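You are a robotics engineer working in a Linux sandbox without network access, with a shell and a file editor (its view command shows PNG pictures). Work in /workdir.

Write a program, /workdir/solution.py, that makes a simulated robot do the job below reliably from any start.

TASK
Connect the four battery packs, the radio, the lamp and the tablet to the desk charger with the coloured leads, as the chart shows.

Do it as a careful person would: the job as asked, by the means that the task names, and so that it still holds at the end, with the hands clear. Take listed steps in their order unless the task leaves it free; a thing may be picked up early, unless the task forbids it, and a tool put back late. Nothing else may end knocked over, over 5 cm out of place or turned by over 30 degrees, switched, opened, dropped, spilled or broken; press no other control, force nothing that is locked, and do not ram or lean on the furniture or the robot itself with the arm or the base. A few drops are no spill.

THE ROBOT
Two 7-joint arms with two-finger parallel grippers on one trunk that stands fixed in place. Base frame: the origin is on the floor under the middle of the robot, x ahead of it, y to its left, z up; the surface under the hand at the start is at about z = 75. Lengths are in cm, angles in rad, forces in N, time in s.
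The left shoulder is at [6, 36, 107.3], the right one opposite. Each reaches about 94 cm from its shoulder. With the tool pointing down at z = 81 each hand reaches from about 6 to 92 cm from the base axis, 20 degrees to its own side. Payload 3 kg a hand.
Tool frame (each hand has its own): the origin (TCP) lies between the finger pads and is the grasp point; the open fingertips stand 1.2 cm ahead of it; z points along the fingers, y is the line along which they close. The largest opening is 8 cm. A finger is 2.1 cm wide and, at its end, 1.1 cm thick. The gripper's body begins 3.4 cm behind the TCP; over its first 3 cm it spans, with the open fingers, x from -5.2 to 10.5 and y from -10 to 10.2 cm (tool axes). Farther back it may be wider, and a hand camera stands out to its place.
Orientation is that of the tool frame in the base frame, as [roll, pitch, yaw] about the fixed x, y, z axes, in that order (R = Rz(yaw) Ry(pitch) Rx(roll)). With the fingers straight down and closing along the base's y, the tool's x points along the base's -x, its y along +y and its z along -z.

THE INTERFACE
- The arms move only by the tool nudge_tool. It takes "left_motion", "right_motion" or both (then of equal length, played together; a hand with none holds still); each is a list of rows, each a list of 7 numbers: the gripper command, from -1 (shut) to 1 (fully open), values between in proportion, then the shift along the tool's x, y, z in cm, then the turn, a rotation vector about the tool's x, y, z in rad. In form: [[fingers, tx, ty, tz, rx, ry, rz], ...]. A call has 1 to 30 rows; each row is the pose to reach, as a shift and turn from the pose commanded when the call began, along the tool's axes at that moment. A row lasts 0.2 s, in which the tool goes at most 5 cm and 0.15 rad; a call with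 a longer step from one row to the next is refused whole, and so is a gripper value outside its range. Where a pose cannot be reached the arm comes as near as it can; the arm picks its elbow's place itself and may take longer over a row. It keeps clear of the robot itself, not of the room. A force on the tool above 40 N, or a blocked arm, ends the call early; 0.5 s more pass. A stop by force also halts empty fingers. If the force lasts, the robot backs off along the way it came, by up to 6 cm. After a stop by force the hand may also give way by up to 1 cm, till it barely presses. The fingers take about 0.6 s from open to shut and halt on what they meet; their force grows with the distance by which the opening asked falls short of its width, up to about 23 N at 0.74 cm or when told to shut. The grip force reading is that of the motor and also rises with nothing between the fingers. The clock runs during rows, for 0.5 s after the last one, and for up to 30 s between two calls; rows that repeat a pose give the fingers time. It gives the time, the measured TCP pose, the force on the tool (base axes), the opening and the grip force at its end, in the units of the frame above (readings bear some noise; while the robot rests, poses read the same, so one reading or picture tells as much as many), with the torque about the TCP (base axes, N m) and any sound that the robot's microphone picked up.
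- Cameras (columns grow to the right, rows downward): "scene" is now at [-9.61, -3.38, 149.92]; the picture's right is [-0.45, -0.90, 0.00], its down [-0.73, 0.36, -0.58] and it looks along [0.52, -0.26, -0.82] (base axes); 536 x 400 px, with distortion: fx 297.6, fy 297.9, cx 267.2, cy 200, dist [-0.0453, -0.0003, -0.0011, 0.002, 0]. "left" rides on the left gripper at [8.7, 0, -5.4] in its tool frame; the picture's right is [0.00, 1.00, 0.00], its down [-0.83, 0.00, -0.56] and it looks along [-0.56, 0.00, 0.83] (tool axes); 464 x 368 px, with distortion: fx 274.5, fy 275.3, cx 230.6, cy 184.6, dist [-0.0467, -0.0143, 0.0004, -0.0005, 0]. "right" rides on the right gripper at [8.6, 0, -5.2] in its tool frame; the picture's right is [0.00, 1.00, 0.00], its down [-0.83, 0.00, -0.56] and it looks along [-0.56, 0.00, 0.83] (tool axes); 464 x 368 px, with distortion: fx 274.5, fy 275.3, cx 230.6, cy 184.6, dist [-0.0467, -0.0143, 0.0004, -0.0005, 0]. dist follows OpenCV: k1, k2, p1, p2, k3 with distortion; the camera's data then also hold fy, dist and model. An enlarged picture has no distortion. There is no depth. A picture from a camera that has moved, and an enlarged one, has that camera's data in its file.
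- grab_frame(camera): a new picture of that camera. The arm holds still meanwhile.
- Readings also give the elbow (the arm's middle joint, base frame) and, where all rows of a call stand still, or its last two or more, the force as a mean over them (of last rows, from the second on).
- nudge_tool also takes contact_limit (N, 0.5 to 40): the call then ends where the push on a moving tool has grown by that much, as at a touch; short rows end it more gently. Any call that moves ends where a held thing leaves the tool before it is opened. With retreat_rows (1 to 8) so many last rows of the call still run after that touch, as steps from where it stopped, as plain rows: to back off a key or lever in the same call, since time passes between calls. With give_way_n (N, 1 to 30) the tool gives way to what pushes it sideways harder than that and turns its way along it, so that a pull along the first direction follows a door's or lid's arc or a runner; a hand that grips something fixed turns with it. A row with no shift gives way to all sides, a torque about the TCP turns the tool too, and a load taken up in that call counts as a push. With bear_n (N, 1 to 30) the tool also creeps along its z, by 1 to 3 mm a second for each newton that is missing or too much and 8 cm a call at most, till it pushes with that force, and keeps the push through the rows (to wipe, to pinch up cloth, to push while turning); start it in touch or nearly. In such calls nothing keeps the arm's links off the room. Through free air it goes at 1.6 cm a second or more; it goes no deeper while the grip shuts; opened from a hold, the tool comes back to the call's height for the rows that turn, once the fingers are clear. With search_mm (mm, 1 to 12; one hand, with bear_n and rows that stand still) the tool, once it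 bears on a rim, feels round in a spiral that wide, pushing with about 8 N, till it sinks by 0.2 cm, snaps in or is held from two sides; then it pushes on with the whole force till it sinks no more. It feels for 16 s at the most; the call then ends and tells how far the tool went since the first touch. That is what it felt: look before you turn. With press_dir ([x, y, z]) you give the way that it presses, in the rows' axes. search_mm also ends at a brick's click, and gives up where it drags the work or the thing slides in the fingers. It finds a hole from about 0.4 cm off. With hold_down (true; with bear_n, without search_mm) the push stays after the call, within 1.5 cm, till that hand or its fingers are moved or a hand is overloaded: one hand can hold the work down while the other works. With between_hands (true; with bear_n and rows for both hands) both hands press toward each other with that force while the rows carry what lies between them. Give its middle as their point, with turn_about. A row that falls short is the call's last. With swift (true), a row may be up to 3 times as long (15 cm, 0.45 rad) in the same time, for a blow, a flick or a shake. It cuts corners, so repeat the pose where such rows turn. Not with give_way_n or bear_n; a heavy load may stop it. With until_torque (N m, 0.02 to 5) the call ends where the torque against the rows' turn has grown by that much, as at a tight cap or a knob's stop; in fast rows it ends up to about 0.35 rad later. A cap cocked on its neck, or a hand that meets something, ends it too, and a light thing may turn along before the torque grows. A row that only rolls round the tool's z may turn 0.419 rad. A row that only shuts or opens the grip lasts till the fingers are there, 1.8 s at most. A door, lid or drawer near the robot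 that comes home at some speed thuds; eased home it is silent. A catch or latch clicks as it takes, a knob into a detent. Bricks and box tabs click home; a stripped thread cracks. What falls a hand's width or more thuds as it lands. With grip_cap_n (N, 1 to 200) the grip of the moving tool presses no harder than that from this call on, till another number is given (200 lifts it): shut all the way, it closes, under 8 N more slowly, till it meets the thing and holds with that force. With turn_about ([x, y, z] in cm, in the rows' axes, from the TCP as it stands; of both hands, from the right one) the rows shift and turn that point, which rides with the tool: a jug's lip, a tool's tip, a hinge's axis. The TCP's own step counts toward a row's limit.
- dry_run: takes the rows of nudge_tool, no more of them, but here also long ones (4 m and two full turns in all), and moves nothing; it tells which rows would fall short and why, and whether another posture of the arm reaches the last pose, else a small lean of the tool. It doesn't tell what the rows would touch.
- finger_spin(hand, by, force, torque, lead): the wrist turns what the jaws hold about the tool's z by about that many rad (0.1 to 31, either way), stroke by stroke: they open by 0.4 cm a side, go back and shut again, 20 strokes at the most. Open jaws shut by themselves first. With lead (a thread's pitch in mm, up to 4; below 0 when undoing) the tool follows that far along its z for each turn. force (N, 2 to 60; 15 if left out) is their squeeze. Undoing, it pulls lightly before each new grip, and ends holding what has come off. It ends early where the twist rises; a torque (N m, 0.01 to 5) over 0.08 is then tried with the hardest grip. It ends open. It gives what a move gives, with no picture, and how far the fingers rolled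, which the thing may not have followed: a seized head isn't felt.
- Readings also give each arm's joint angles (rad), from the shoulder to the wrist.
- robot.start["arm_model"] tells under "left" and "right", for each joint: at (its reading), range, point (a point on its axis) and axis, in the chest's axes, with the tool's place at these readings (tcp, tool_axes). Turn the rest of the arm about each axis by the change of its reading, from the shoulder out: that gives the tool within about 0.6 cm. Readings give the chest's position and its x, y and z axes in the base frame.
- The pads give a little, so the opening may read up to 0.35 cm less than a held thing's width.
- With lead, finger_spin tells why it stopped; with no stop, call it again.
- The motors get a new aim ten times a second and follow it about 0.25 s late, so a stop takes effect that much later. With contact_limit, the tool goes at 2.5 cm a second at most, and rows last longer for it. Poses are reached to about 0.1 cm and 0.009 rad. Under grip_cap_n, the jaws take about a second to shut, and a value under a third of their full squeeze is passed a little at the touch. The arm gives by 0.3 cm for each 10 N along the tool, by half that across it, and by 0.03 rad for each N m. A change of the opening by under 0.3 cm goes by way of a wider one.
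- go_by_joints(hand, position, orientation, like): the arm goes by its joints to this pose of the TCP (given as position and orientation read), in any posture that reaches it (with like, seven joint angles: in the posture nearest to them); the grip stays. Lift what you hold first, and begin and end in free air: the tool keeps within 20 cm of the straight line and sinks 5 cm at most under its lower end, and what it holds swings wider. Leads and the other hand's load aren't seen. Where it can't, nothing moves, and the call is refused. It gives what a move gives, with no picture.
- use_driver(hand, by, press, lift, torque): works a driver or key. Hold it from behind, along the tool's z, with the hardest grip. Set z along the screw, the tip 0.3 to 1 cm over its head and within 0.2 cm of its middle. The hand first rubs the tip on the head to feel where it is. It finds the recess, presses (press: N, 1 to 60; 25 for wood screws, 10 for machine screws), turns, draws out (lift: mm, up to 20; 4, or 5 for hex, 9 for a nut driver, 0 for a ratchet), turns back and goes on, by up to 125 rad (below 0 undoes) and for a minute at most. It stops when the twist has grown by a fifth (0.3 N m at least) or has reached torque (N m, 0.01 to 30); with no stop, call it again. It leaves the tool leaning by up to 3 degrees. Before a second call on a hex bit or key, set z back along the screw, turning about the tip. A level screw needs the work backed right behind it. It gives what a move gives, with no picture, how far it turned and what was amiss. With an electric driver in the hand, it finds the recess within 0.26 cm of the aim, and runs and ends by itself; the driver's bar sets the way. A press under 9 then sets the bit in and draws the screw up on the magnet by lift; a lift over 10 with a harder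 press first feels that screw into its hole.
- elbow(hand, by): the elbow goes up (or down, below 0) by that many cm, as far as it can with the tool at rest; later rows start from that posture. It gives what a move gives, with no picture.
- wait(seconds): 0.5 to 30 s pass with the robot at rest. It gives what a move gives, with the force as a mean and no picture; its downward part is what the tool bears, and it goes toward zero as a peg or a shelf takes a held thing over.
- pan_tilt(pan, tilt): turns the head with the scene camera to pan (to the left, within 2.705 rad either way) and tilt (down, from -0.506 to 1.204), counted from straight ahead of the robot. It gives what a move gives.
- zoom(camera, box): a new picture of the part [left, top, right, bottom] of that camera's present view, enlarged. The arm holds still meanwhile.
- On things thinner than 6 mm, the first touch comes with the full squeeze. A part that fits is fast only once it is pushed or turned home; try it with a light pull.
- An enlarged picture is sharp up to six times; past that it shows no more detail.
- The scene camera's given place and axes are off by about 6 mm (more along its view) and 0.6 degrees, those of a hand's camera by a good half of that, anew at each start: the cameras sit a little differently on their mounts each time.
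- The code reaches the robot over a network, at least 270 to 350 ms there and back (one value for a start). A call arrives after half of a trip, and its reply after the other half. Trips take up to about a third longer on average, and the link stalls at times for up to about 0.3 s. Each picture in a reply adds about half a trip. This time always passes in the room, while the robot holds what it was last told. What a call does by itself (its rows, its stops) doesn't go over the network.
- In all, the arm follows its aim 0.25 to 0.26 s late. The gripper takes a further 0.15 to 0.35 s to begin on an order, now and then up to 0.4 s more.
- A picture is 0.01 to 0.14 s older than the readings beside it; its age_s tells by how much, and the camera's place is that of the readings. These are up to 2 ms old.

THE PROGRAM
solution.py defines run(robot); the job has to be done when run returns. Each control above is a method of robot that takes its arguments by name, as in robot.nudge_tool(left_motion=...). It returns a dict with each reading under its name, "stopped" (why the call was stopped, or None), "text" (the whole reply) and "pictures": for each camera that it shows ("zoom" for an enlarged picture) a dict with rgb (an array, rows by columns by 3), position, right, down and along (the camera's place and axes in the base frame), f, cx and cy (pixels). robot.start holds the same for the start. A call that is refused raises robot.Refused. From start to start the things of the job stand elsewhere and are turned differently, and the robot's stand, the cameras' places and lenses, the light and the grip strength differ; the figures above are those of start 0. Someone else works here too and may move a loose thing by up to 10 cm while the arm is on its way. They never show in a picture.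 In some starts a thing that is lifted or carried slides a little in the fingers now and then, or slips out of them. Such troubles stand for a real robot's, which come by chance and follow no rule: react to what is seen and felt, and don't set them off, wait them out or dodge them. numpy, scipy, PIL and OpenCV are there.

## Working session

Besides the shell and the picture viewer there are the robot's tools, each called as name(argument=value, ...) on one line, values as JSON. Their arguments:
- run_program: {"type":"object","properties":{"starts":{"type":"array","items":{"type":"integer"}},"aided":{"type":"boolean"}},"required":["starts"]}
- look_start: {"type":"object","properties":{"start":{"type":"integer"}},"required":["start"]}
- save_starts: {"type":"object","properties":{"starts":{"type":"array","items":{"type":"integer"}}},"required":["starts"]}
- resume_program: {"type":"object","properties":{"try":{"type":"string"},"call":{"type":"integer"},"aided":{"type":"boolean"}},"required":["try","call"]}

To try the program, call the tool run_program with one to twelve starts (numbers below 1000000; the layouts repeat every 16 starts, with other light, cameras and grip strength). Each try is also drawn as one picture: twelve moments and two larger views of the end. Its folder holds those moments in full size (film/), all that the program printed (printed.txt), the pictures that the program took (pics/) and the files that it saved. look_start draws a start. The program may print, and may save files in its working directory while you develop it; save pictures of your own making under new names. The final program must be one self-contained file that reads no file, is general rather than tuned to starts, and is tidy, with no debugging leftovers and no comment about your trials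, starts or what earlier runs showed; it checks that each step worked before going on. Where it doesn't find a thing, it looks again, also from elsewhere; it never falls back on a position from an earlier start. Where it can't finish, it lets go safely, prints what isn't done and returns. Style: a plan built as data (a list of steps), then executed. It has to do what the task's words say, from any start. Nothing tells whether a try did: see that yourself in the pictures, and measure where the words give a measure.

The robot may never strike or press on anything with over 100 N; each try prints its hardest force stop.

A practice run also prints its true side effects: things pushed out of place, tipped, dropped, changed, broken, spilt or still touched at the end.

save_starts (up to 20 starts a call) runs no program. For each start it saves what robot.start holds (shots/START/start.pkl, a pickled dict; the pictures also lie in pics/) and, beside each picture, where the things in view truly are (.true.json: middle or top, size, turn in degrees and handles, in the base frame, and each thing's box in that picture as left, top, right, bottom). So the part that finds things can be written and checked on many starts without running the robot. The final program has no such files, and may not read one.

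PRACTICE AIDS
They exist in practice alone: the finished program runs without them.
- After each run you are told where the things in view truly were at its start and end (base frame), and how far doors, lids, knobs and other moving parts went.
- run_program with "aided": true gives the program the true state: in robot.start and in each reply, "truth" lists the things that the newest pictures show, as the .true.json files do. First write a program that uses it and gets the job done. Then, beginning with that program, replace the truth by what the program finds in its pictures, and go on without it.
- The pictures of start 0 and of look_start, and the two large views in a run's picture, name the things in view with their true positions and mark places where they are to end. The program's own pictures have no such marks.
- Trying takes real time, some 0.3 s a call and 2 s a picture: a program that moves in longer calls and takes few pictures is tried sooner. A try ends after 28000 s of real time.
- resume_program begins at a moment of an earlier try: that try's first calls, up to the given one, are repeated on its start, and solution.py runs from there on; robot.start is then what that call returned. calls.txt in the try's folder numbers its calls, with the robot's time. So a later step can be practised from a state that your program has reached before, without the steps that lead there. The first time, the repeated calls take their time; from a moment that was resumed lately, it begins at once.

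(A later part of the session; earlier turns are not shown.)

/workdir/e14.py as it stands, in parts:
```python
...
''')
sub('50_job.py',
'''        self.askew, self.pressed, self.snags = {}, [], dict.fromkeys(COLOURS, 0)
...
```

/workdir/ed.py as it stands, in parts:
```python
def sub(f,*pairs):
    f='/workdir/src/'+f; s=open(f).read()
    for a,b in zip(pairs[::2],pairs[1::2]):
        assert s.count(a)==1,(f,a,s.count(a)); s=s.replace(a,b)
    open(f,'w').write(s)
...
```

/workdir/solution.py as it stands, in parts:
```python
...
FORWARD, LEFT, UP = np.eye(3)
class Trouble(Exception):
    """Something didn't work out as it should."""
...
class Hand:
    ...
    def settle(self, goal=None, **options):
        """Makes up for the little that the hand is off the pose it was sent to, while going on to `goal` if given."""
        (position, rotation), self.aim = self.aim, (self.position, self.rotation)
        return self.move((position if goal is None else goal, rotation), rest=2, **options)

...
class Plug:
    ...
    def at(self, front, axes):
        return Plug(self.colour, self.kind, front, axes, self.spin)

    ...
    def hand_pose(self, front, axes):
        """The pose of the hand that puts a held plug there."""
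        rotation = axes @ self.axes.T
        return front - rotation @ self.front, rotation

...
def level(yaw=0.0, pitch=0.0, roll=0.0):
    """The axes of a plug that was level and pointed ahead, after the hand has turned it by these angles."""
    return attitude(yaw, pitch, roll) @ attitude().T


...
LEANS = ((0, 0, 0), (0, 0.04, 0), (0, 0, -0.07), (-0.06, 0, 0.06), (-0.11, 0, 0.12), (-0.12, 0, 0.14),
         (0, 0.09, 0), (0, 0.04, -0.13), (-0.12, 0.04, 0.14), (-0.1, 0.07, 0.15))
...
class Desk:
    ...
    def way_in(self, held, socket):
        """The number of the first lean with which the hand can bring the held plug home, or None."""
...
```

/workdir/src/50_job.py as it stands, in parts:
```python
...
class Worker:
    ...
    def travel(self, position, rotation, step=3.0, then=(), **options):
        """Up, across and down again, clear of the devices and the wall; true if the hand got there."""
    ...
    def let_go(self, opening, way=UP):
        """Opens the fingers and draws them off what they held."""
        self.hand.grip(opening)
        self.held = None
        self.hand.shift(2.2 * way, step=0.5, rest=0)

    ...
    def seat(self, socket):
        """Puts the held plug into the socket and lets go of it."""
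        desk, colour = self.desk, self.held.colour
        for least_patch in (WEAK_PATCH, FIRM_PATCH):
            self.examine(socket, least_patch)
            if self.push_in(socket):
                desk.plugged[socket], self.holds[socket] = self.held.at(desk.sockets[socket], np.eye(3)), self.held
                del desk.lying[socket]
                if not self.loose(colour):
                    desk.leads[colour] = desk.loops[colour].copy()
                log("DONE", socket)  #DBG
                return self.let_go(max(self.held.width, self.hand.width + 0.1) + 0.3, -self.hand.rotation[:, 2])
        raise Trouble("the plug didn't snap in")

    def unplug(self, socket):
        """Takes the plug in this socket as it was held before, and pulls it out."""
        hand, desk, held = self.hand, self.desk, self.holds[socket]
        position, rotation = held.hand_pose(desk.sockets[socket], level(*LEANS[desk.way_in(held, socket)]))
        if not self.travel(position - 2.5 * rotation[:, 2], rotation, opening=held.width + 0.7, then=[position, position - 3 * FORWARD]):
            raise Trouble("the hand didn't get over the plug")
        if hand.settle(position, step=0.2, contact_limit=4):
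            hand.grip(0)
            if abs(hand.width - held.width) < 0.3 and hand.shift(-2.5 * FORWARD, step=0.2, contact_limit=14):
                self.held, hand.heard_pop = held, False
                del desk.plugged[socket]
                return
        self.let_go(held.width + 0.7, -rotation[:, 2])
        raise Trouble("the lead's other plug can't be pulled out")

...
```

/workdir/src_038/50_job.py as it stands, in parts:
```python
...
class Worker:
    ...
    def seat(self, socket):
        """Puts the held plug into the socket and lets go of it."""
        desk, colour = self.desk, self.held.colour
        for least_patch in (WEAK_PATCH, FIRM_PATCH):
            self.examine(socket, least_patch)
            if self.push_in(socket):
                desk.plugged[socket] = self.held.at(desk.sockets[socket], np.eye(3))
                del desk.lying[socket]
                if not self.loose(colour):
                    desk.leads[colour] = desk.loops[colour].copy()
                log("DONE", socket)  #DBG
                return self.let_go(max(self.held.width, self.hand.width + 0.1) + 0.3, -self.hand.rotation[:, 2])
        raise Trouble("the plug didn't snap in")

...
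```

```bash
cd /workdir && cat src/25_survey.py src/30_plugs.py
```

```text
def group_sightings(sightings, scatter):
    """Sightings of one socket each, at most `scatter` apart, from left to right; all sockets lie at one height."""
    heights, scores = np.array([[s["point"][2], s["score"]] for s in sightings]).T
    row = max(heights, key=lambda z: scores[np.abs(heights - z) < 0.35].sum())
    groups = []
    for sighting in sorted(sightings, key=lambda s: -s["score"]):
        if abs(sighting["point"][2] - row) < 0.7:
            group = next((g for g in groups if abs(g[0]["point"][1] - sighting["point"][1]) < 1.3), None)
            if group is None:
                groups.append([sighting])
            elif group[0]["kind"] == sighting["kind"] and np.linalg.norm(group[0]["point"] - sighting["point"]) < scatter:
                group.append(sighting)
    return sorted((g for g in groups if len(g) > 1 and g[0]["score"] > 0.28), key=lambda g: -g[0]["point"][1])


def calibrate(groups, mount):
    """The camera's mount and the sockets' places that explain all sightings best."""
    by_view = {}
    for number, group in enumerate(groups):
        for sighting in group:
            by_view.setdefault(sighting["view"], []).append((number, sighting["pixel"]))

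    def misfit(unknowns):
        places = unknowns[6:].reshape(-1, 3)
        parts = [unknowns[:3] / 0.8, unknowns[3:6] / 0.012, (places[:, 0] - places[:, 0].mean()) / 0.1]
        for view, seen in by_view.items():
            view.set_mount(unknowns[:6])
            points, pixels = places[[n for n, _ in seen]], np.array([p for _, p in seen])
            distance = np.linalg.norm(points - view.position, axis=1)[:, None]
            parts.append(((view.project(points) - pixels) / view.focal * distance).ravel() / 0.02)
        return np.concatenate(parts)

    unknowns = np.r_[mount, np.ravel([np.mean([s["point"] for s in g], 0) for g in groups])]
    scale = np.r_[[0.1] * 3, [0.005] * 3, [0.1] * 3 * len(groups)]
    for loss in ("soft_l1", "cauchy"):
        fit = least_squares(misfit, unknowns, loss=loss, x_scale=scale)
        unknowns = fit.x
    log("calibrate", (unknowns[:6] * [1, 1, 1, 1000, 1000, 1000]), "sd", np.sqrt(np.diag(np.linalg.inv(fit.jac.T @ fit.jac)))[[0, 1, 2, 6, 7, 8]], "res", np.percentile(np.abs(misfit(unknowns)[6 + len(groups):]), [50, 90, 100]) * 0.02)  #DBG
    misfit(unknowns)
    return unknowns[:6], unknowns[6:].reshape(-1, 3)


def name_sockets(groups, places):
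    """Names by kind, order and the colour of the face around them; None unless all stand out clearly."""
    counts = {"pack": 4, "port": 4, "usb": 3, "radio": 1, "lamp": 1, "tablet": 1}
    found = {owner: [] for owner in counts}
    faces = [np.median([s["face"] for s in group], 0) for group in groups]
    for group, place, face in zip(groups, places, faces):
        if group[0]["kind"] == "round":
            owner = "pack" if face[2] > 1.5 * face[0] else "port"
        elif group[0]["kind"] == "flat":
            owner = "usb"
        elif face[0] > 1.6 * face[2]:
            owner = "radio"
        else:
            owner = "lamp" if face.mean() < 0.5 * np.max(np.mean(faces, 1)) else "tablet"
        found[owner].append((sum(s["score"] for s in group), place))
    log("sockets", {k: len(v) for k, v in found.items()}, [len(g) for g in groups], [round(float(g[0]["score"]), 2) for g in groups])  #DBG
    chosen = []
    for owner, count in counts.items():
        ranked = sorted(found[owner], key=lambda socket: -socket[0])
        if len(ranked) < count or len(ranked) > count and ranked[count][0] > 0.6 * ranked[count - 1][0]:
            return None
        row = sorted((place for _, place in ranked[:count]), key=lambda place: -place[1])
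        if count > 1 and np.ptp(np.diff(row, axis=0)[:, 1]) > 0.3:
            return None
        chosen += row
    return dict(zip(DEVICES[:4] + PORTS + DEVICES[4:], chosen))


def find_packs(view):
    """The middle of the blue battery packs' front edge, roughly; None if they aren't in the picture."""
    red, green, blue = np.moveaxis(view.rgb, -1, 0)
    mask = ((blue > 1.5 * red) & (blue > 1.3 * green) & (blue > 35)).astype(np.uint8)
    mask = cv2.morphologyEx(mask, cv2.MORPH_OPEN, np.ones((3, 3)))
    mask = cv2.morphologyEx(mask, cv2.MORPH_CLOSE, np.ones((9, 9)))
    _, labels, stats, _ = cv2.connectedComponentsWithStats(mask)
    for label in 1 + np.argsort(-stats[1:, cv2.CC_STAT_AREA])[:3]:
        rows, cols = np.nonzero(labels == label)
        points = view.on_plane(np.c_[cols, rows], 2, TABLE + 0.5)
        front = np.percentile(points[:, 0], 3)
        right, left = np.percentile(points[points[:, 0] < front + 2.5, 1], [3, 97])
        if 10 < left - right < 16 and rows.min() > 3:
            return np.array([front - 0.3, (left + right) / 2, TABLE])
    return None


# ---------------------------------------------------------------- chart

def chart_row(masks, colours_at):
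    """The seven colours of a row from left to right; black takes the place that the others leave."""
    order = sorted(colours_at, key=lambda colour: colours_at[colour][0])
    spots = np.array([colours_at[colour] for colour in order])
    gaps = np.diff(spots[:, 0])
    pitch = np.median(gaps)
    if np.ptp(spots[:, 1]) > 0.8 * pitch or gaps.min() < 0.7 * pitch or gaps.max() > 2.4 * pitch:
        return None
    free = np.nonzero(gaps > 1.5 * pitch)[0] + 1
    if len(free) == 0:
        darkness = ndimage.uniform_filter(masks["black"], int(pitch))
        first, last = ndimage.map_coordinates(darkness, (spots[[0, -1]] + [(-pitch, 0), (pitch, 0)]).T, order=0)
        free = [0] * int(first > 3 * last + 0.01) + [len(order)] * int(last > 3 * first + 0.01)
    return order[:free[0]] + ["black"] + order[free[0]:] if len(free) == 1 else None


def read_chart(view, middle):
    """{colour: (port, device)} from the chart, whose upper row is the ports and lower row the devices."""
    step = 0.1
    sheet, seen = view.sample(grid(middle[0], middle[1] + np.arange(28, -28, -step), middle[2] + np.arange(16, -12, -step)))
    light = sheet[seen].mean(-1)
    masks = colour_masks(sheet * seen[..., None] + 255.0 * ~seen[..., None],
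                         np.median(sheet[seen][light >= np.percentile(light, 70)], 0))
    upper, lower = {}, {}
    for colour in HUES:
        mask = masks[colour] > 0.35
        labels, count = ndimage.label(ndimage.binary_dilation(mask, iterations=12))
        if count == 0:
            return None
        across, down = np.nonzero(mask & (labels == 1 + np.argmax(ndimage.sum(mask, labels, range(1, count + 1)))))
        top, bottom = np.percentile(down, [0.5, 99.5])
        if (bottom - top) * step < 9:
            return None
        for row, chosen in ((upper, down < top + 2.3 / step), (lower, down > bottom - 3.2 / step)):
            row[colour] = np.array([np.percentile(at[chosen], [4, 96]).mean() for at in (across, down)])
    upper, lower = chart_row(masks, upper), chart_row(masks, lower)
    if upper is None or lower is None or set(upper[:4]) != set(lower[:4]):
        return None
    return {colour: (PORTS[upper.index(colour)], DEVICES[lower.index(colour)]) for colour in COLOURS}
# ---------------------------------------------------------------- plugs

# length, width and height of the body, length of the metal tip
PLUG_SIZES = {"round": (2.4, 1.1, 1.1, 0.9), "flat": (2.3, 1.6, 0.9, 0.95), "small": (2.3, 1.3, 0.9, 0.7),
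              "cable": (2.8, 0.4, 0.4, 0.0)}
BOOT_LENGTH, CABLE_RADIUS, BODY_ROUNDING = 0.95, 0.2, 0.2
MAP_STEP = 0.1

# how much deeper than it is a plug seems to sit in its socket, as the face hides or adds to its outline
SEEMS_DEEPER = {"round": 0.12, "flat": -0.02, "small": -0.02}

# how far a plug's pose may be off before a picture: along, aside, up, roll, pitch, yaw
LYING = np.array([1.0, 1.0, 0.1, 0.06, 0.05, 0.5])
LEANING = np.array([1.0, 1.0, 0.5, 0.4, 0.2, 0.5])
HELD = np.array([0.25, 0.04, 0.4, 0.02, 0.2, 0.02])
SEATED = np.array([0.6, 0.3, 0.05, 0.03, 0.03, 0.3])


class Plug:
    """A plug's pose: `front` is the middle of its body's front, the first of its `axes` points along the tip.

    `spin` turns the body of a round plug about its tip, which makes no difference to the socket. Of a fitted
    plug, `overlap` tells how well it agrees with what the pictures show; `match` also counts how much they show.
    """

    def __init__(self, colour, kind, front, axes, spin=0.0):
        self.colour, self.kind, self.front, self.axes, self.spin = colour, kind, front, axes, spin
        self.overlap = self.match = 0.0
        self.length, self.width, self.height, self.tip = PLUG_SIZES[kind]
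        self.yaw, self.roll = np.arctan2(axes[1, 0], axes[0, 0]), -np.arctan2(axes[2, 1], axes[2, 2])
        self.pitch, self.tilted = np.arcsin(axes[2, 0]), kind != "round" and abs(self.roll) > 0.2
        self.middle = self.point(-self.length / 2)
    def __repr__(self):  #DBG
        return f"{self.colour} {self.kind} {self.front} ypr {Rotation.from_matrix(self.axes).as_euler('ZYX')} m{self.match:.2f}"  #DBG

    def point(self, along):
        return self.front + along * self.axes[:, 0]

    def at(self, front, axes):
        return Plug(self.colour, self.kind, front, axes, self.spin)

    def moved(self, by):
        return self.at(self.front + self.axes @ by[:3], self.axes @ Rotation.from_rotvec(by[3:]).as_matrix())

    def seen_from(self, position, rotation):
        """The plug in the frame of a hand with this pose."""
        return self.at((self.front - position) @ rotation, rotation.T @ self.axes)

    def carried_by(self, position, rotation):
        """A held plug in the base frame, for this pose of the hand."""
        return self.at(position + rotation @ self.front, rotation @ self.axes)

    def hand_pose(self, front, axes):
        """The pose of the hand that puts a held plug there."""
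        rotation = axes @ self.axes.T
        return front - rotation @ self.front, rotation

    def corners(self, margin=0.0):
        half = np.array([self.length, self.width, self.height]) / 2 + margin
        return self.middle + grid(*np.outer(half, [-1, 1])).reshape(-1, 3) @ (self.axes @ turning(0, self.spin)).T

    def parts(self):
        """Body, boot and the cable's beginning, each as the points of a convex core and a radius around it."""
        ring = np.roll(heading(np.arange(8) * np.pi / 4), 1, -1) @ self.axes.T
        rear, end = self.point(-self.length), self.point(-self.length - BOOT_LENGTH)
        return [(self.corners(-BODY_ROUNDING), BODY_ROUNDING), (np.r_[rear + 0.38 * ring, end + 0.26 * ring], 0.0),
                (np.array([end, end - self.axes[:, 0]]), CABLE_RADIUS)]


def level(yaw=0.0, pitch=0.0, roll=0.0):
    """The axes of a plug that was level and pointed ahead, after the hand has turned it by these angles."""
    return attitude(yaw, pitch, roll) @ attitude().T


def hull_distance(points, corners):
    """Signed distance of plane points from the convex hull of `corners`."""
    start = corners[cv2.convexHull(corners.astype(np.float32), returnPoints=False)[:, 0]]
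    ex, ey = (np.roll(start, -1, 0) - start).T[..., None]
    dx, dy = points[:, 0] - start[:, :1], points[:, 1] - start[:, 1:]
    along = np.clip((dx * ex + dy * ey) / (ex * ex + ey * ey + 1e-9), 0, 1)
    distance = np.sqrt(((dx - along * ex) ** 2 + (dy - along * ey) ** 2).min(0))
    side = dx * ey - dy * ex
    return np.where((side < 0).all(0) | (side > 0).all(0), -distance, distance)


class Outline:
    """What a picture shows within `reach` of a plug, on a plane through it that faces the camera."""

    STEP = 0.06

    def __init__(self, view, plug, reach):
        self.eye, self.centre = view.position, plug.middle
        self.sight = (self.centre - self.eye) / np.linalg.norm(self.centre - self.eye)
        across = np.cross(view.axes[:, 1], self.sight)
        across /= np.linalg.norm(across)
        self.plane = np.array([across, np.cross(self.sight, across)])
        solid = np.concatenate([self.flatten(core)[0] for core, _ in plug.parts()[:2]])
        spans = [np.arange(low - reach - 0.2, high + reach + 0.2, self.STEP) for low, high in zip(solid.min(0), solid.max(0))]
        flat = np.stack(np.meshgrid(*spans, indexing="ij"), -1)
        own, seen = view.sample(self.centre + flat @ self.plane, view.masks[plug.colour])
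        hidden = view.sample(self.centre + flat @ self.plane, view.covered(plug.colour))[0]
        if plug.colour == "black":
            own = ndimage.grey_closing(own, 7)
        self.points, usable = flat.reshape(-1, 2), (seen & (hidden < 0.3)).ravel()
        distance = self.distance(plug, 2)
        self.visible = usable[distance < 0].mean()
        cable, scale = self.flatten(np.array([plug.point(-plug.length - BOOT_LENGTH - more) for more in (0.4, 2.5)]))
        usable &= (distance < reach) & ((hull_distance(self.points, cable) > 0.45 * scale) | (distance < -0.1))
        self.points, self.own = self.points[usable], own.ravel()[usable]

    def flatten(self, points):
        rays = points - self.eye
        scale = (self.centre - self.eye) @ self.sight / (rays @ self.sight)
        return rays @ self.plane.T * scale[:, None], scale.mean()

    def distance(self, plug, count=3):
        flat = [(*self.flatten(core), radius) for core, radius in plug.parts()[:count]]
        return np.min([hull_distance(self.points, core) - radius * scale for core, scale, radius in flat], 0)


def fit_plug(prior, views, spread):
    """The pose that matches the plug's outline in the pictures best; `spread` is how far `prior` may be off."""
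    by = np.zeros(6)
    for reach, softness in ((0.7, 0.16), (0.45, 0.09), (0.3, 0.06)):
        plug = prior.moved(by)
        outlines = [Outline(view, plug, reach) for view in views]
        if min(len(outline.own) for outline in outlines) < 80:
            return plug
        own = np.concatenate([outline.own for outline in outlines])
        distance, *nudged = [np.concatenate([outline.distance(pose) for outline in outlines])
                             for pose in [plug] + [prior.moved(by + nudge) for nudge in 0.02 * np.eye(6)]]
        slope, weight, change = (np.array(nudged) - distance).T / 0.02, 6 * softness, np.zeros(6)
        for _ in range(6):
            edge = np.tanh((distance + slope @ change) / softness)
            jacobian = slope * (0.5 * (edge * edge - 1) / softness)[:, None]
            change -= np.linalg.solve(weight * jacobian.T @ jacobian + np.diag(spread ** -2.0),
                                      weight * jacobian.T @ (0.5 - 0.5 * edge - own) + (by + change) / spread ** 2)
            change = np.clip(change, -reach, reach)
        by += change
    plug = prior.moved(by)
    overlaps = [np.array([0.5 - 0.5 * np.tanh(outline.distance(plug) / softness), outline.own]) for outline in outlines]
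    plug.overlap = min(pair.min(0).sum() / (pair.max(0).sum() + 1e-6) for pair in overlaps)
    plug.match = plug.overlap * min(1, 0.4 + max(outline.visible for outline in outlines))
    return plug


def fit_seated(home, view):
    """The plug that belongs at `home` as a picture shows it, straight or askew; None if it isn't seen in its socket."""
    guesses = [home.at(home.front - abs(yaw) * heading(yaw), level(yaw)) for yaw in (0.0, 0.35, -0.35)]
    seen = max((fit_plug(guess, [view], SEATED) for guess in guesses), key=lambda plug: plug.overlap)
    log("CHECK", seen, f"iou {seen.overlap:.2f}", seen.front - home.front)  #DBG
    return seen if seen.overlap > 0.72 and np.linalg.norm(seen.point(0.4) - home.point(0.3)) < 0.55 else None


def misfit(seen, home):
    """How far a plug is from sitting straight and fully in its socket; up to 1 is as good as can be seen."""
    return max(abs(seen.yaw) / 0.08, (home.middle[0] + SEEMS_DEEPER[home.kind] - seen.middle[0]) / 0.15)


def plug_filters(yaw):
    """Averaging kernels for the two halves of a plug's body, its boot, and the places that it leaves free."""
    span = np.arange(-26, 27) * MAP_STEP
    x, y = np.meshgrid(span, span, indexing="ij")
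    along, aside = x * np.cos(yaw) + y * np.sin(yaw), np.abs(y * np.cos(yaw) - x * np.sin(yaw))
    zones = ((0, 1.0, 0, 0.46), (-1.0, 0, 0, 0.46), (-2.5, -1.4, 0, 0.2), (1.6, 2.3, 0, 0.46), (-2.4, -1.7, 0.55, 0.9))
    masks = [(along > a) & (along <= b) & (aside >= c) & (aside < d) for a, b, c, d in zones]
    return [(mask / mask.sum()).astype(np.float32).ravel() for mask in masks]


PLUG_YAWS = np.arange(-18, 18) * np.pi / 18
PLUG_FILTERS = np.array([plug_filters(yaw) for yaw in PLUG_YAWS]).transpose(1, 2, 0)


def spot_plugs(view, colour, kinds, table):
    """What may be plugs of that colour on `table` (a grid MAP_STEP apart), each as {kind: its fit as that kind}."""
    own, seen = view.sample(table + 0.6 * UP, view.masks[colour])
    if colour == "black":
        own = ndimage.grey_closing(own, 4)
    own = np.pad(own * seen, 26)
    filled = np.maximum(own, 0.5 * np.pad(view.sample(table + 0.6 * UP, view.covered(colour))[0] * seen, 26))
    solid = ndimage.uniform_filter(own, 9)[26:-26:2, 26:-26:2]
    spots = 2 * np.argwhere(solid > 0.45)[np.argsort(-solid[solid > 0.45])[:1200]]
    if not len(spots):
        return []
    own, filled = (np.array([image[i:i + 53, j:j + 53].ravel() for i, j in spots]) for image in (own, filled))
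    front, rear, boot, ahead, beside = PLUG_FILTERS
    score = np.minimum(filled @ front, filled @ rear) + 0.4 * filled @ boot - 0.6 * own @ ahead - 0.5 * own @ beside
    found, tried = [], []
    for n in np.argsort(-score.max(1)):
        middle, yaw = table[tuple(spots[n])], PLUG_YAWS[score[n].argmax()]
        if score[n].max() < 0.7 or len(tried) == 4:
            break
        if all(np.linalg.norm(middle - other) > 1.1 for other in tried):
            tried.append(middle)
            guesses = [Plug(colour, kind, middle + heading(yaw) * 1.15 + UP * PLUG_SIZES[kind][2] / 2, level(yaw))
                       for kind in set(kinds)]
            found.append({guess.kind: fit_plug(guess, [view], LYING) for guess in guesses})
            log("      cand", round(float(score[n].max()), 2), list(found[-1].values()))  #DBG
    neighbours = [max(fits.values(), key=lambda plug: plug.match) for fits in found]
    return [{kind: fit_beside(plug, neighbours, view) for kind, plug in fits.items()} for fits in found]


def fit_beside(plug, neighbours, view):
    """The plug fitted anew, if it matches better once a plug that may lie against it is left out of the picture."""
    near = [other for other in neighbours if plug.match < 0.8 and other.match > 0.55
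            and plug.width < np.linalg.norm(other.middle - plug.middle) < plug.length + 0.5]
    return max([plug] + [fit_plug(plug, [view.without(other)], LYING) for other in near], key=lambda plug: plug.match)


def best_plugs(spotted, kinds):
    """Of the spotted ones, the different plugs that match the kinds best; one for each kind, or None."""
    def worth(plugs):
        real = [plug for plug in plugs if plug]
        if any(np.linalg.norm(a.middle - b.middle) < 1.0 for a, b in itertools.combinations(real, 2)):
            return -1
        return sum(plug.match - 0.66 for plug in real)

    return max(itertools.product(*([None] + [fits[kind] for fits in spotted] for kind in kinds)), key=worth)
```

```bash
cd /workdir && cat src/40_desk.py; sed -n 120,250p src/45_grasp.py; cat build.py
```

```text
# ---------------------------------------------------------------- the desk

SHOULDER = np.array([6.0, -36.0, 107.3])
SOCKET_HEIGHT, CABLE_LENGTH, TABLE_DEPTH, WALL_BESIDE_TABLET, WALL_BESIDE_PACKS = 3.6, 38.5, 31.0, 8.9, 68.0

# first and last socket of a thing, how far it reaches beyond them, how far behind the faces it begins, its height
BLOCKS = (("pack 1", "pack 4", 2.0, 0.0, 7.2), ("port 1", "port C", 2.8, 0.0, 6.7), ("radio", "radio", 4.2, 0.0, 8.6),
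          ("lamp", "lamp", 3.2, 0.0, 5.6), ("lamp", "lamp", 1.0, 0.3, 11.3), ("lamp", "lamp", 2.0, 0.6, 11.3),
          ("lamp", "lamp", 3.0, 1.2, 11.3), ("tablet", "tablet", 4.4, 0.0, 6.0),
          ("tablet", "tablet", 4.4, 1.7, 7.0), ("tablet", "tablet", 4.4, 3.2, 8.3), ("tablet", "tablet", 4.4, 4.5, 9.8),
          ("pack 1", "tablet", 0.0, 11.0, 32.0))

# turns of a plug (yaw, pitch, roll) with which it still goes into its socket, the straightest first
LEANS = ((0, 0, 0), (0, 0.04, 0), (0, 0, -0.07), (-0.06, 0, 0.06), (-0.11, 0, 0.12), (-0.12, 0, 0.14),
         (0, 0.09, 0), (0, 0.04, -0.13), (-0.12, 0.04, 0.14), (-0.1, 0.07, 0.15))


def hand_hull():
    """Points on the gripper's body, its camera and the wrist, in the tool frame."""
    middle = ((1.6, 2.35), (2.45, 2.5), (3.45, 3.0), (4.25, 3.65), (5.2, 4.55), (5.2, 7.0))
    sides = ((1.6, 2.55), (2.5, 2.9), (3.3, 3.3), (4.3, 4.3), (4.6, 5.3), (4.6, 7.0))
    ends = ((1.6, 3.0), (2.5, 3.3), (3.25, 4.05), (4.0, 5.0), (4.0, 7.5))
    body = [(side * x, y, -back) for y in np.linspace(-9.6, 9.6, 17) for side in (1, -1)
            for x, back in (middle if abs(y) < 2.5 else sides if abs(y) < 7 else ends)]
    camera = [(x, y, -back) for x, back in ((8.0, 3.9), (10.4, 5.55), (10.4, 8.0)) for y in (-2.5, 0, 2.5)]
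    wrist = [heading(np.arange(12) * np.pi / 6) * radius - back * UP for radius, back in ((6.0, 14), (7.5, 23))]
    return np.concatenate([body, camera, grid([-2, 2], [-10.2, 10.2], -9).reshape(-1, 3), *wrist])


HULL = hand_hull()


def hull_points(positions, rotations):
    return positions[..., None, :] + HULL @ np.swapaxes(rotations, -1, -2)


def finger_points(positions, rotations, openings):
    """Points on the fingers, for one pose or for many."""
    finger = np.array([(x, y, z) for x in (-PAD_HALF_WIDTH, PAD_HALF_WIDTH)
                       for y, z in ((0, PAD_REACH), (FINGER_THICKNESS, PAD_REACH), (0, 0), (1.4, 0), (2.4, -1.6))])
    finger = finger + np.multiply.outer(openings, LEFT / 2)[..., None, :]
    return positions[..., None, :] + np.concatenate([finger, finger * (1, -1, 1)], -2) @ np.swapaxes(rotations, -1, -2)


def spare_reach(positions, rotations):
    """How much farther the arm could stretch."""
    along = rotations[..., 2]
    wrist = positions - 21.0 * along - SHOULDER
    ahead = (wrist * along).sum(-1)
    return 71.0 - np.hypot(np.sqrt((wrist * wrist).sum(-1) - ahead * ahead) - 8.8, ahead)


def spare_fold(positions, rotations):
    """How much closer to the shoulder the wrist could come."""
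    return np.linalg.norm((positions - 21.0 * rotations[..., 2] - SHOULDER)[..., :2], axis=-1) - 19.5


class Desk:
    """The devices and the wall as the sockets place them, and what is plugged in."""

    def __init__(self, sockets):
        self.sockets, self.plugged, self.lying = sockets, {}, {}
        self.face, _, height = np.median(list(sockets.values()), 0)
        self.top = height - SOCKET_HEIGHT + np.clip(TABLE + SOCKET_HEIGHT - height, -0.1, 0.1)
        self.wall, self.edge = sockets["tablet"][1] - WALL_BESIDE_TABLET, sockets["pack 1"][1] + 8.5
        self.table = grid(np.arange(self.face - TABLE_DEPTH, self.face - 0.4, MAP_STEP),
                          np.arange(self.wall + 0.2, self.edge, MAP_STEP), self.top)
        self.leads = {colour: np.zeros(self.table.shape[:2], np.float32) for colour in COLOURS}
        self.loops = {}
        self.blocks = [((self.face + behind, sockets[last][1] - beyond, 0),
                        (self.face + 40, sockets[first][1] + beyond, self.top + tall))
                       for first, last, beyond, behind, tall in BLOCKS]
        self.blocks.append(((-100, -200, 0), (200, self.wall, 300)))

    def room(self, positions, rotations, openings, plugs=None):
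        """How far the hand stays from the devices, the wall and these plugs, or else all that are in their sockets."""
        points = np.concatenate([hull_points(positions, rotations), finger_points(positions, rotations, openings)], -2)
        blocks = list(self.blocks)
        for plug in self.plugged.values() if plugs is None else plugs:
            corners = plug.corners()
            blocks.append(((corners[:, 0].min() - BOOT_LENGTH, corners[:, 1].min(), 0), corners.max(0)))
        points = np.moveaxis(points, -1, 0).astype(np.float32, order="C")
        room = np.inf
        for low, high in np.array(blocks, np.float32):
            x, y, z = (np.maximum(start - along, along - end) for along, start, end in zip(points, low, high))
            room = np.minimum(room, np.maximum(np.maximum(x, y), z).min(-1))
        return room

    def shapes(self):
        """The corners of boxes that hold the devices."""
        return [grid([low[0] - 0.5, low[0] + 8], [low[1] - 0.6, high[1] + 0.6], [self.top, high[2]]).reshape(-1, 3)
                for low, high in self.blocks[:-2]]

    def off_the_wall(self, position, rotation, margin=1.2):
        """The pose, shifted to the left if the hand would come closer to the wall."""
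        return position + LEFT * max(0, self.wall + margin - hull_points(position, rotation)[:, 1].min()), rotation

    def way_in(self, held, socket):
        """The number of the first lean with which the hand can bring the held plug home, or None."""
        for number, lean in enumerate(LEANS):
            position, rotation = held.hand_pose(self.sockets[socket], level(*lean))
            clear = hull_points(position, rotation)[:, 2].min() > self.top + 0.6 and spare_reach(position, rotation) > 0
            if clear and self.room(position, rotation, held.width, plugs=()) > 0.2:
                return number
        return None

    def around(self, place, reach):
        """The slices of the table's grid within `reach` of a place."""
        middle = (place[:2] - self.table[0, 0, :2]) / MAP_STEP
        return tuple(slice(int(np.clip(at - reach / MAP_STEP, 0, size - 2)), int(max(2, at + reach / MAP_STEP)))
                     for at, size in zip(middle, self.table.shape))

    def note_leads(self, view):
        """Takes over from a picture from above where the leads lie."""
        blocked, seen = view.sample(self.table + 0.3 * UP, view.blocked)
        seen &= blocked == 0
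        pixels = view.project(self.table + 0.3 * UP).astype(np.float32)
        for colour, lead in self.leads.items():
            lead[seen] = cv2.remap(view.masks[colour], pixels, None, cv2.INTER_LINEAR)[seen]

    def cuts(self, colour):
        """A map of where this lead is seen cut in two, as by another one that lies on it."""
        pieces, count = ndimage.label(self.leads[colour] > (0.6 if colour == "black" else 0.35), np.ones((3, 3)))
        pieces *= (np.bincount(pieces.ravel()) > (130 if colour == "black" else 60))[pieces]
        return ndimage.maximum_filter(pieces, 17) > ndimage.minimum_filter(np.where(pieces, pieces, count + 1), 17)

    def loop(self, sockets):
        """Points along a lead as it will lie when it is in both sockets."""
        ends = np.array([self.sockets[socket] for socket in sockets])
        half = abs(ends[0, 1] - ends[1, 1]) / 2
        depth = np.sqrt(max(9, 2 * (CABLE_LENGTH / np.pi) ** 2 - half ** 2))
        return ends.mean(0) - 3.3 * FORWARD - (depth, half, 0) * heading(np.linspace(-np.pi / 2, np.pi / 2, 40))

    def expect_loop(self, colour, sockets):
        line = np.round((self.loop(sockets) - self.table[0, 0])[:, 1::-1] / MAP_STEP).astype(np.int32)
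        self.loops[colour] = cv2.polylines(np.zeros_like(self.leads[colour]), [line], False, 1.0, 4)

    def sweep(self, sockets, ys):
        """How far before the faces a lead in these sockets can come to lie, at these places along the row."""
        first, second = (self.sockets[socket][1] for socket in sockets)
        half = abs(first - second) / 2
        share = np.maximum(0, 1 - ((ys - (first + second) / 2) / (half + 4)) ** 2)
        return (share > 0) * (3.3 + np.sqrt(share * ((CABLE_LENGTH / 2) ** 2 - half ** 2 - SOCKET_HEIGHT ** 2)))

    def intrusion(self, leads, points):
        """How far these points on the table lie within the loops of leads, each given by its sockets."""
        depth = np.max([np.zeros(points.shape[:-1]), *(self.sweep(sockets, points[..., 1]) for sockets in leads)], 0)
        return np.where(depth > 0, points[..., 0] - (self.face - depth), -np.inf)

    def look_up(self, image, points):
        """The values of a map of the table at these points."""
        at = np.round((points[..., :2] - self.table[0, 0, :2]) / MAP_STEP).astype(int)
        at = np.clip(at, 0, np.array(image.shape) - 1)
        return image[at[..., 0], at[..., 1]]

    def spots(self, depth, step):
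        """Places on the table, clear of the devices and the wall, up to `depth` before the sockets."""
        return grid(np.arange(self.face - depth, self.face - 7, step), np.arange(self.wall + 11.5, self.edge - 4, step),
                    self.top).reshape(-1, 3)

    def crowding(self, colour, places):
        """How bad these places are for a plug: other leads lie or will lie there, or there is little room."""
        others = sum(lead + 0.5 * self.loops[other] for other, lead in self.leads.items() if other != colour)
        crowd = ndimage.uniform_filter(others, (45, 45)) + 0.5 * ndimage.uniform_filter(others, (20, 20))
        return (60 * self.look_up(crowd, places) + 2 * np.maximum(0, self.wall + 13 - places[:, 1])
                + 1.5 * np.maximum(0, np.abs(self.face - 16.5 - places[:, 0]) - 8.5)
                + 0.06 * np.maximum(0, 8 - spare_fold(places - 0.7 * FORWARD, attitude(0, 0.45))) ** 2)

    def free_spot(self, colour, near, anchor):
        """A place for a plug in the open, near a place and not too far from the plug at `anchor`, if there is one."""
        spots = self.spots(23, 0.5)
        cost = self.crowding(colour, spots) + 0.25 * np.linalg.norm((spots - near)[:, :2], axis=1)
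        if anchor is not None:
            cost += np.maximum(0, np.linalg.norm(spots - anchor, axis=1) - 0.7 * CABLE_LENGTH)
        return spots[cost.argmin()]

    def parking_spot(self, plug, leads, others):
        """A place behind a plug for it to wait, outside the loops of `leads` and apart from the `others`."""
        spots = self.spots(25, 0.5)
        cost = self.crowding(plug.colour, spots) + np.abs(spots - plug.middle) @ (0.15, 0.3, 0)
        cost += 3 * np.maximum(0, self.intrusion(leads, spots + 2.4 * FORWARD))
        for other in others:
            apart = (spots - other.middle)[:, :2]
            if other.colour == plug.colour:
                cost += 1.5 * np.maximum(0, 4.5 - apart[:, 1] * np.sign(plug.middle[1] - other.middle[1]))
            else:
                cost += 2 * np.maximum(0, 4.5 - np.linalg.norm(apart, axis=1))
        return spots[cost.argmin()]
    return np.array(extra)[which.ravel()] + unusual


def plan_grasp(desk, plug, socket, misses=0, most_pitch=np.inf):
    """The best way to take a plug for this socket, or None; after a miss the choice is varied."""
    cost = hold_costs(desk, plug.kind, socket, plug.tilted, int(plug.pitch / 0.15) * 0.15)
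    cost = np.where(PLUG_CHOICES[:, 1] <= most_pitch, cost, np.inf)
    chance = np.random.default_rng(misses)
    for column in PLUG_CHOICES.T if misses else ():
        values, which = np.unique(column, return_inverse=True)
        cost += 0.5 * chance.random(len(values))[which]
    return cheapest(desk, plug, PLUG_CHOICES, cost)


def trace_cable(desk, plug, widest_gap=NARROW_GAP):
    """Points on a plug's lead, how clearly each is seen, and how far along the lead it is from the plug's middle."""
    lead = ndimage.uniform_filter(desk.leads[plug.colour], 3)[::2, ::2]
    points = np.r_[[plug.middle * (1, 1, 0) + desk.top * UP], desk.table[::2, ::2][lead > 0.4]]
    tree = cKDTree(points)
    return points, np.r_[0, lead[lead > 0.4]], dijkstra(tree.sparse_distance_matrix(tree, widest_gap).tocsr(), indices=0)


def threaded(desk, plug, colours):
    """How far from a plug its cable comes out from under leads of these colours; 0 if none lies on it near the plug."""
    points, _, along = trace_cable(desk, plug)
    over = desk.cuts(plug.colour) & (sum(desk.leads[colour] for colour in colours) > 0.6)
    under = along[desk.look_up(ndimage.uniform_filter(over * 121.0, 11), points) > 6]
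    return under[under < 13].max() if np.any(under < 8.5) else 0


def hemmed_in(desk, plug, colours):
    """Whether a lead of these colours lies so close beside a plug that the fingers would take it along."""
    zone = plug.front + grid(np.arange(-2.9, -0.8, 0.1), np.linspace(-1, 1, 25) * (plug.width / 2 + 0.6), 0) @ level(plug.yaw).T
    return any(np.mean(desk.look_up(desk.leads[colour], zone) > 0.6) > 0.1 for colour in colours)


def cable_pieces(desk, plug, beyond, widest_gap):
    """Pieces of a plug's cable, each with its distance from the plug's middle and the heading that leads there."""
    points, clearness, along = trace_cable(desk, plug, widest_gap)
    for distance in range(max(4, int(beyond + 2.5)), 23):
        ring = np.abs(along - distance) < 0.3
        if ring.any():
            near = np.linalg.norm(points - points[np.argmax(ring * clearness)], axis=1) < 1.1
            if np.ptp(along[near]) > 1.2:
                toward = (along[near].mean() - along[near]) @ points[near]
                yaw = np.arctan2(toward[1], toward[0])
                facing = np.arctan(np.tan(yaw))
                front = points[near].mean(0) + CABLE_RADIUS * UP + 1.4 * heading(facing)
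                yield distance, yaw, Plug(plug.colour, "cable", front, level(facing))


def plan_pinch(desk, piece, extra_cost=0.0):
    """The best way to take hold of a piece of cable, or None."""
    return cheapest(desk, piece, CABLE_CHOICES, 2 * np.abs(CABLE_CHOICES[:, 1]) + extra_cost)


def plan_drag(desk, plug, anchor, misses=0, beyond=0):
    """Where to pinch a plug's cable, `beyond` what lies on it, and the poses that draw the plug into the open; or None."""
    ends, chance = desk.spots(29, 2.0), np.random.default_rng(misses)

    def pinches(widest_gap):
        found = [(plan_pinch(desk, piece, 0.2 * distance + chance.random() * min(3, misses)), distance, yaw)
                 for distance, yaw, piece in cable_pieces(desk, plug, beyond, widest_gap)]
        return sorted((pinch for pinch in found if pinch[0]), key=lambda pinch: pinch[0].cost)[:3]

    for grasp, distance, yaw in pinches(NARROW_GAP) or pinches(WIDE_GAP):
        toward = (plug.middle - ends) * (1, 1, 0)
        far, yaws = np.linalg.norm(toward, axis=1), np.arctan2(toward[:, 1], toward[:, 0])
        cost = desk.crowding(plug.colour, ends + distance * heading(yaws)) + 0.1 * far + 5 * np.maximum(0, np.abs(yaws) - 1)
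        bends = np.angle(np.exp(1j * (yaws - yaw)))
        if beyond:
            cost += 1.5 * np.maximum(0, distance + beyond + 4.5 - far) + 4 * np.maximum(0, np.abs(bends) - 0.5)
        cost[(far < distance + 3.5) | (spare_fold(ends, attitude()) < 9)] = np.inf
        if anchor is not None:
            cost[np.linalg.norm(ends - anchor, axis=1) > CABLE_LENGTH - distance] = np.inf
        start = grasp.position + 1.2 * UP, grasp.rotation
        facing = np.arctan2(-grasp.rotation[0, 1], grasp.rotation[1, 1])
        for n in np.argsort(cost)[:min(40, np.isfinite(cost).sum())]:
            turned = np.clip(facing + bends[n], -1.5, 1.5)
            poses = [start] + poses_along(start, [(np.r_[ends[n, :2], start[0][2]], attitude(turned))], 1.0)
            if desk.room(*map(np.array, zip(*poses)), np.zeros(len(poses))).min() > 0.3:
                log("    drag", beyond, distance, grasp.position, "->", ends[n], round(float(turned), 2), round(float(cost[n]), 1))  #DBG
                return grasp, poses, plug.at(ends[n] + (distance + plug.length / 2) * heading(yaws[n]), level(yaws[n]))
    return None


def plan_haul(desk, plug):
    """Where to pinch a plug's cable, and the poses that draw in its far end, which is out of sight; or None."""
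    for distance, _, piece in reversed(list(cable_pieces(desk, plug, 12, WIDE_GAP))):
        grasp, ends = plan_pinch(desk, piece), desk.spots(13, 1.0)
        ends = ends[np.linalg.norm(ends - plug.middle, axis=1) < distance - 6]
        if grasp and len(ends):
            end = ends[np.argmin(desk.crowding(plug.colour, ends) - np.linalg.norm(ends - grasp.position, axis=1))]
            lifted = [(place + 8 * UP, grasp.rotation) for place in (grasp.position + 5 * FORWARD, end)]
            poses = poses_along((grasp.position, grasp.rotation), [*lifted, (end + 3 * UP, grasp.rotation)], 1.0)
            if desk.room(*map(np.array, zip(*poses)), np.zeros(len(poses))).min() > 0.3:
                log("    haul", distance, grasp.position, "->", end)  #DBG
                return grasp, poses
    return None


def plan_press(desk, plug, socket):
    """For a plug askew in its socket: the hand's rotation, its opening and position astride the cable, and one in line."""
    mouth, boot = desk.sockets[socket], plug.point(-plug.length - BOOT_LENGTH)
    yaw, pitch, roll = grid((0, -0.06, -0.12), (0, 0.15, 0.3, 0.45, 0.55), (0, 0.12, 0.2, 0.28)).reshape(-1, 3).T
    rotations, aside = attitude(yaw, pitch, roll), (boot - mouth)[1]
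    pressing = mouth - (plug.length, 0, 0.2) - rotations @ (-PAD_HALF_WIDTH, 0, PAD_REACH)
    in_line = pressing - FORWARD * (0.5 + max(0, mouth[0] - plug.front[0]))
    astride, opening = in_line + aside / 2 * LEFT, abs(aside) + 1.2
    distant = [other for other in desk.plugged.values() if abs(other.front[1] - mouth[1]) > 5]
    room = np.minimum(*(desk.room(at, rotations, np.full(len(at), opening), distant) for at in (pressing, astride)))
    possible = (room > 0.25) & (spare_reach(pressing, rotations) > 0.5)
    if not possible.any():
        raise Trouble("its plug sits askew, out of the hand's reach")
    best = np.argmin(np.where(possible, 3 * np.abs(yaw) + pitch + roll - np.minimum(room, 0.6), np.inf))
    log("    press", plug, yaw[best], pitch[best], roll[best], round(float(room[best]), 2), round(float(opening), 2))  #DBG
    return rotations[best], opening, astride[best], in_line[best]


def left_lying(plug, anchor):
    """Roughly how a plug will lie once the other end of its lead is at `anchor`."""
    apart = plug.middle[1] - anchor[1]
    share = np.clip((abs(apart) - 10) / 22, 0, 1)
    yaw = (1 - share) * plug.yaw + share * np.copysign(1.35, apart)
    return plug.at(plug.middle + heading(yaw) * plug.length / 2, level(yaw))
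import sys,glob,re
"""build.py [final] [extra files]: concatenate src/*.py into solution.py"""
final='final' in sys.argv
files=sorted(glob.glob('src/*.py'))+[a for a in sys.argv[1:] if a.endswith('.py')]
txt='\n\n\n'.join(open(f).read().strip('\n') for f in files)+'\n'
if final:
    txt='\n'.join(l for l in txt.split('\n') if not l.rstrip().endswith('#DBG'))
    txt=re.sub(r'\n{4,}','\n\n\n',txt)
open('solution.py','w').write(txt); compile(txt,'solution.py','exec'); print(txt.count('\n'),'lines')
```

```bash
cd /workdir && cat > e15.py <<'EOF'
from ed import *
sub('50_job.py',
'''                desk.plugged[socket], self.holds[socket] = self.held.at(desk.sockets[socket], np.eye(3)), self.held
''','''                desk.plugged[socket] = self.held.at(desk.sockets[socket], np.eye(3))
                self.holds[socket] = self.held, self.hand.position, self.hand.rotation
''',
'''        hand, desk, held = self.hand, self.desk, self.holds[socket]
        position, rotation = held.hand_pose(desk.sockets[socket], level(*LEANS[desk.way_in(held, socket)]))
        if not self.travel(position - 2.5 * rotation[:, 2], rotation, opening=held.width + 0.7, then=[position, position - 3 * FORWARD]):
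            raise Trouble("the hand didn't get over the plug")
        if hand.settle(position, step=0.2, contact_limit=4):
''','''        hand, desk, (held, position, rotation) = self.hand, self.desk, self.holds[socket]
        position, opening = position - 0.1 * FORWARD, held.width + 0.4
        if not self.travel(position - 2.5 * rotation[:, 2], rotation, opening=opening, then=[position, position - 3 * FORWARD]):
            raise Trouble("the hand didn't get over the plug")
        hand.settle()
        if hand.settle(position, step=0.2, contact_limit=4):
''',
'''        self.let_go(held.width + 0.7, -rotation[:, 2])
''','''        self.let_go(opening, -rotation[:, 2])
''')
EOF
python e15.py && python build.py final && awk 'length>125{print length": "FNR}' solution.py | sort -rn | wc -l; awk 'length>130{print FNR": "$0}' solution.py; python names.py
```

```text
2028 lines
20
240:         swing, slack = self.arm.best_swing(self.arm.track(self.joints[None], first)[-1, 0], poses + poses_along(poses[-1], then, 3.0))
1047:             high[part] = np.maximum(high[part], np.linalg.norm((desk.table[part] - other.point(other.tip / 2))[..., :2], axis=-1) < 0.6)
1085:         keep = (hull[:, 2] > desk.top + 0.4) & (hull[:, 1] > desk.wall + 0.45) & (spare_reach(positions[some], rotations[some]) > 0)
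1088:         tips = np.stack(np.broadcast_arrays(x, y * span, PAD_REACH), -1) @ rotations[some].transpose(0, 2, 1) + positions[some, None]
1090:         in_the_way = desk.look_up(low, tips) * np.where(above < OVER_CABLES + 0.05, 1, 0.1) + 2 * desk.look_up(high, tips) * (above < 1.5)
1106:     holds, which = np.unique(np.c_[pitch, back, lift + np.abs(roll) * (0.5 if tilted else plug.width + 1.5) / 2], axis=0, return_inverse=True)
1591:         hand.move((grasp.position + HOVER * UP, grasp.rotation), grasp.position + 1.5 * UP, opening=grasp.opening, step=1.2, rest=2)
1733:                 self.travel(spot + (tip_depth(pitch) + 2.5) * UP, attitude(0, pitch), step=2.0, contact_limit=SNAG_FORCE, then=[spot])
1853:         lead, later = self.sockets_for(colour), [other for other in self.order[self.order.index(colour) + 1:] if self.loose(other)]
1924:             before, between, after = plug.middle[1] - other.middle[1], goal[1] - other.middle[1], goal[1] - desk.sockets[second][1]
1958:         return sum(1 + retreat / 6 for retreat in retreats if retreat > 0) + sum(map(hindrances.get, itertools.combinations(order, 2)))
unused sort_colours mask
never used run
ATTR? self STEP 687
long lines 11
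```

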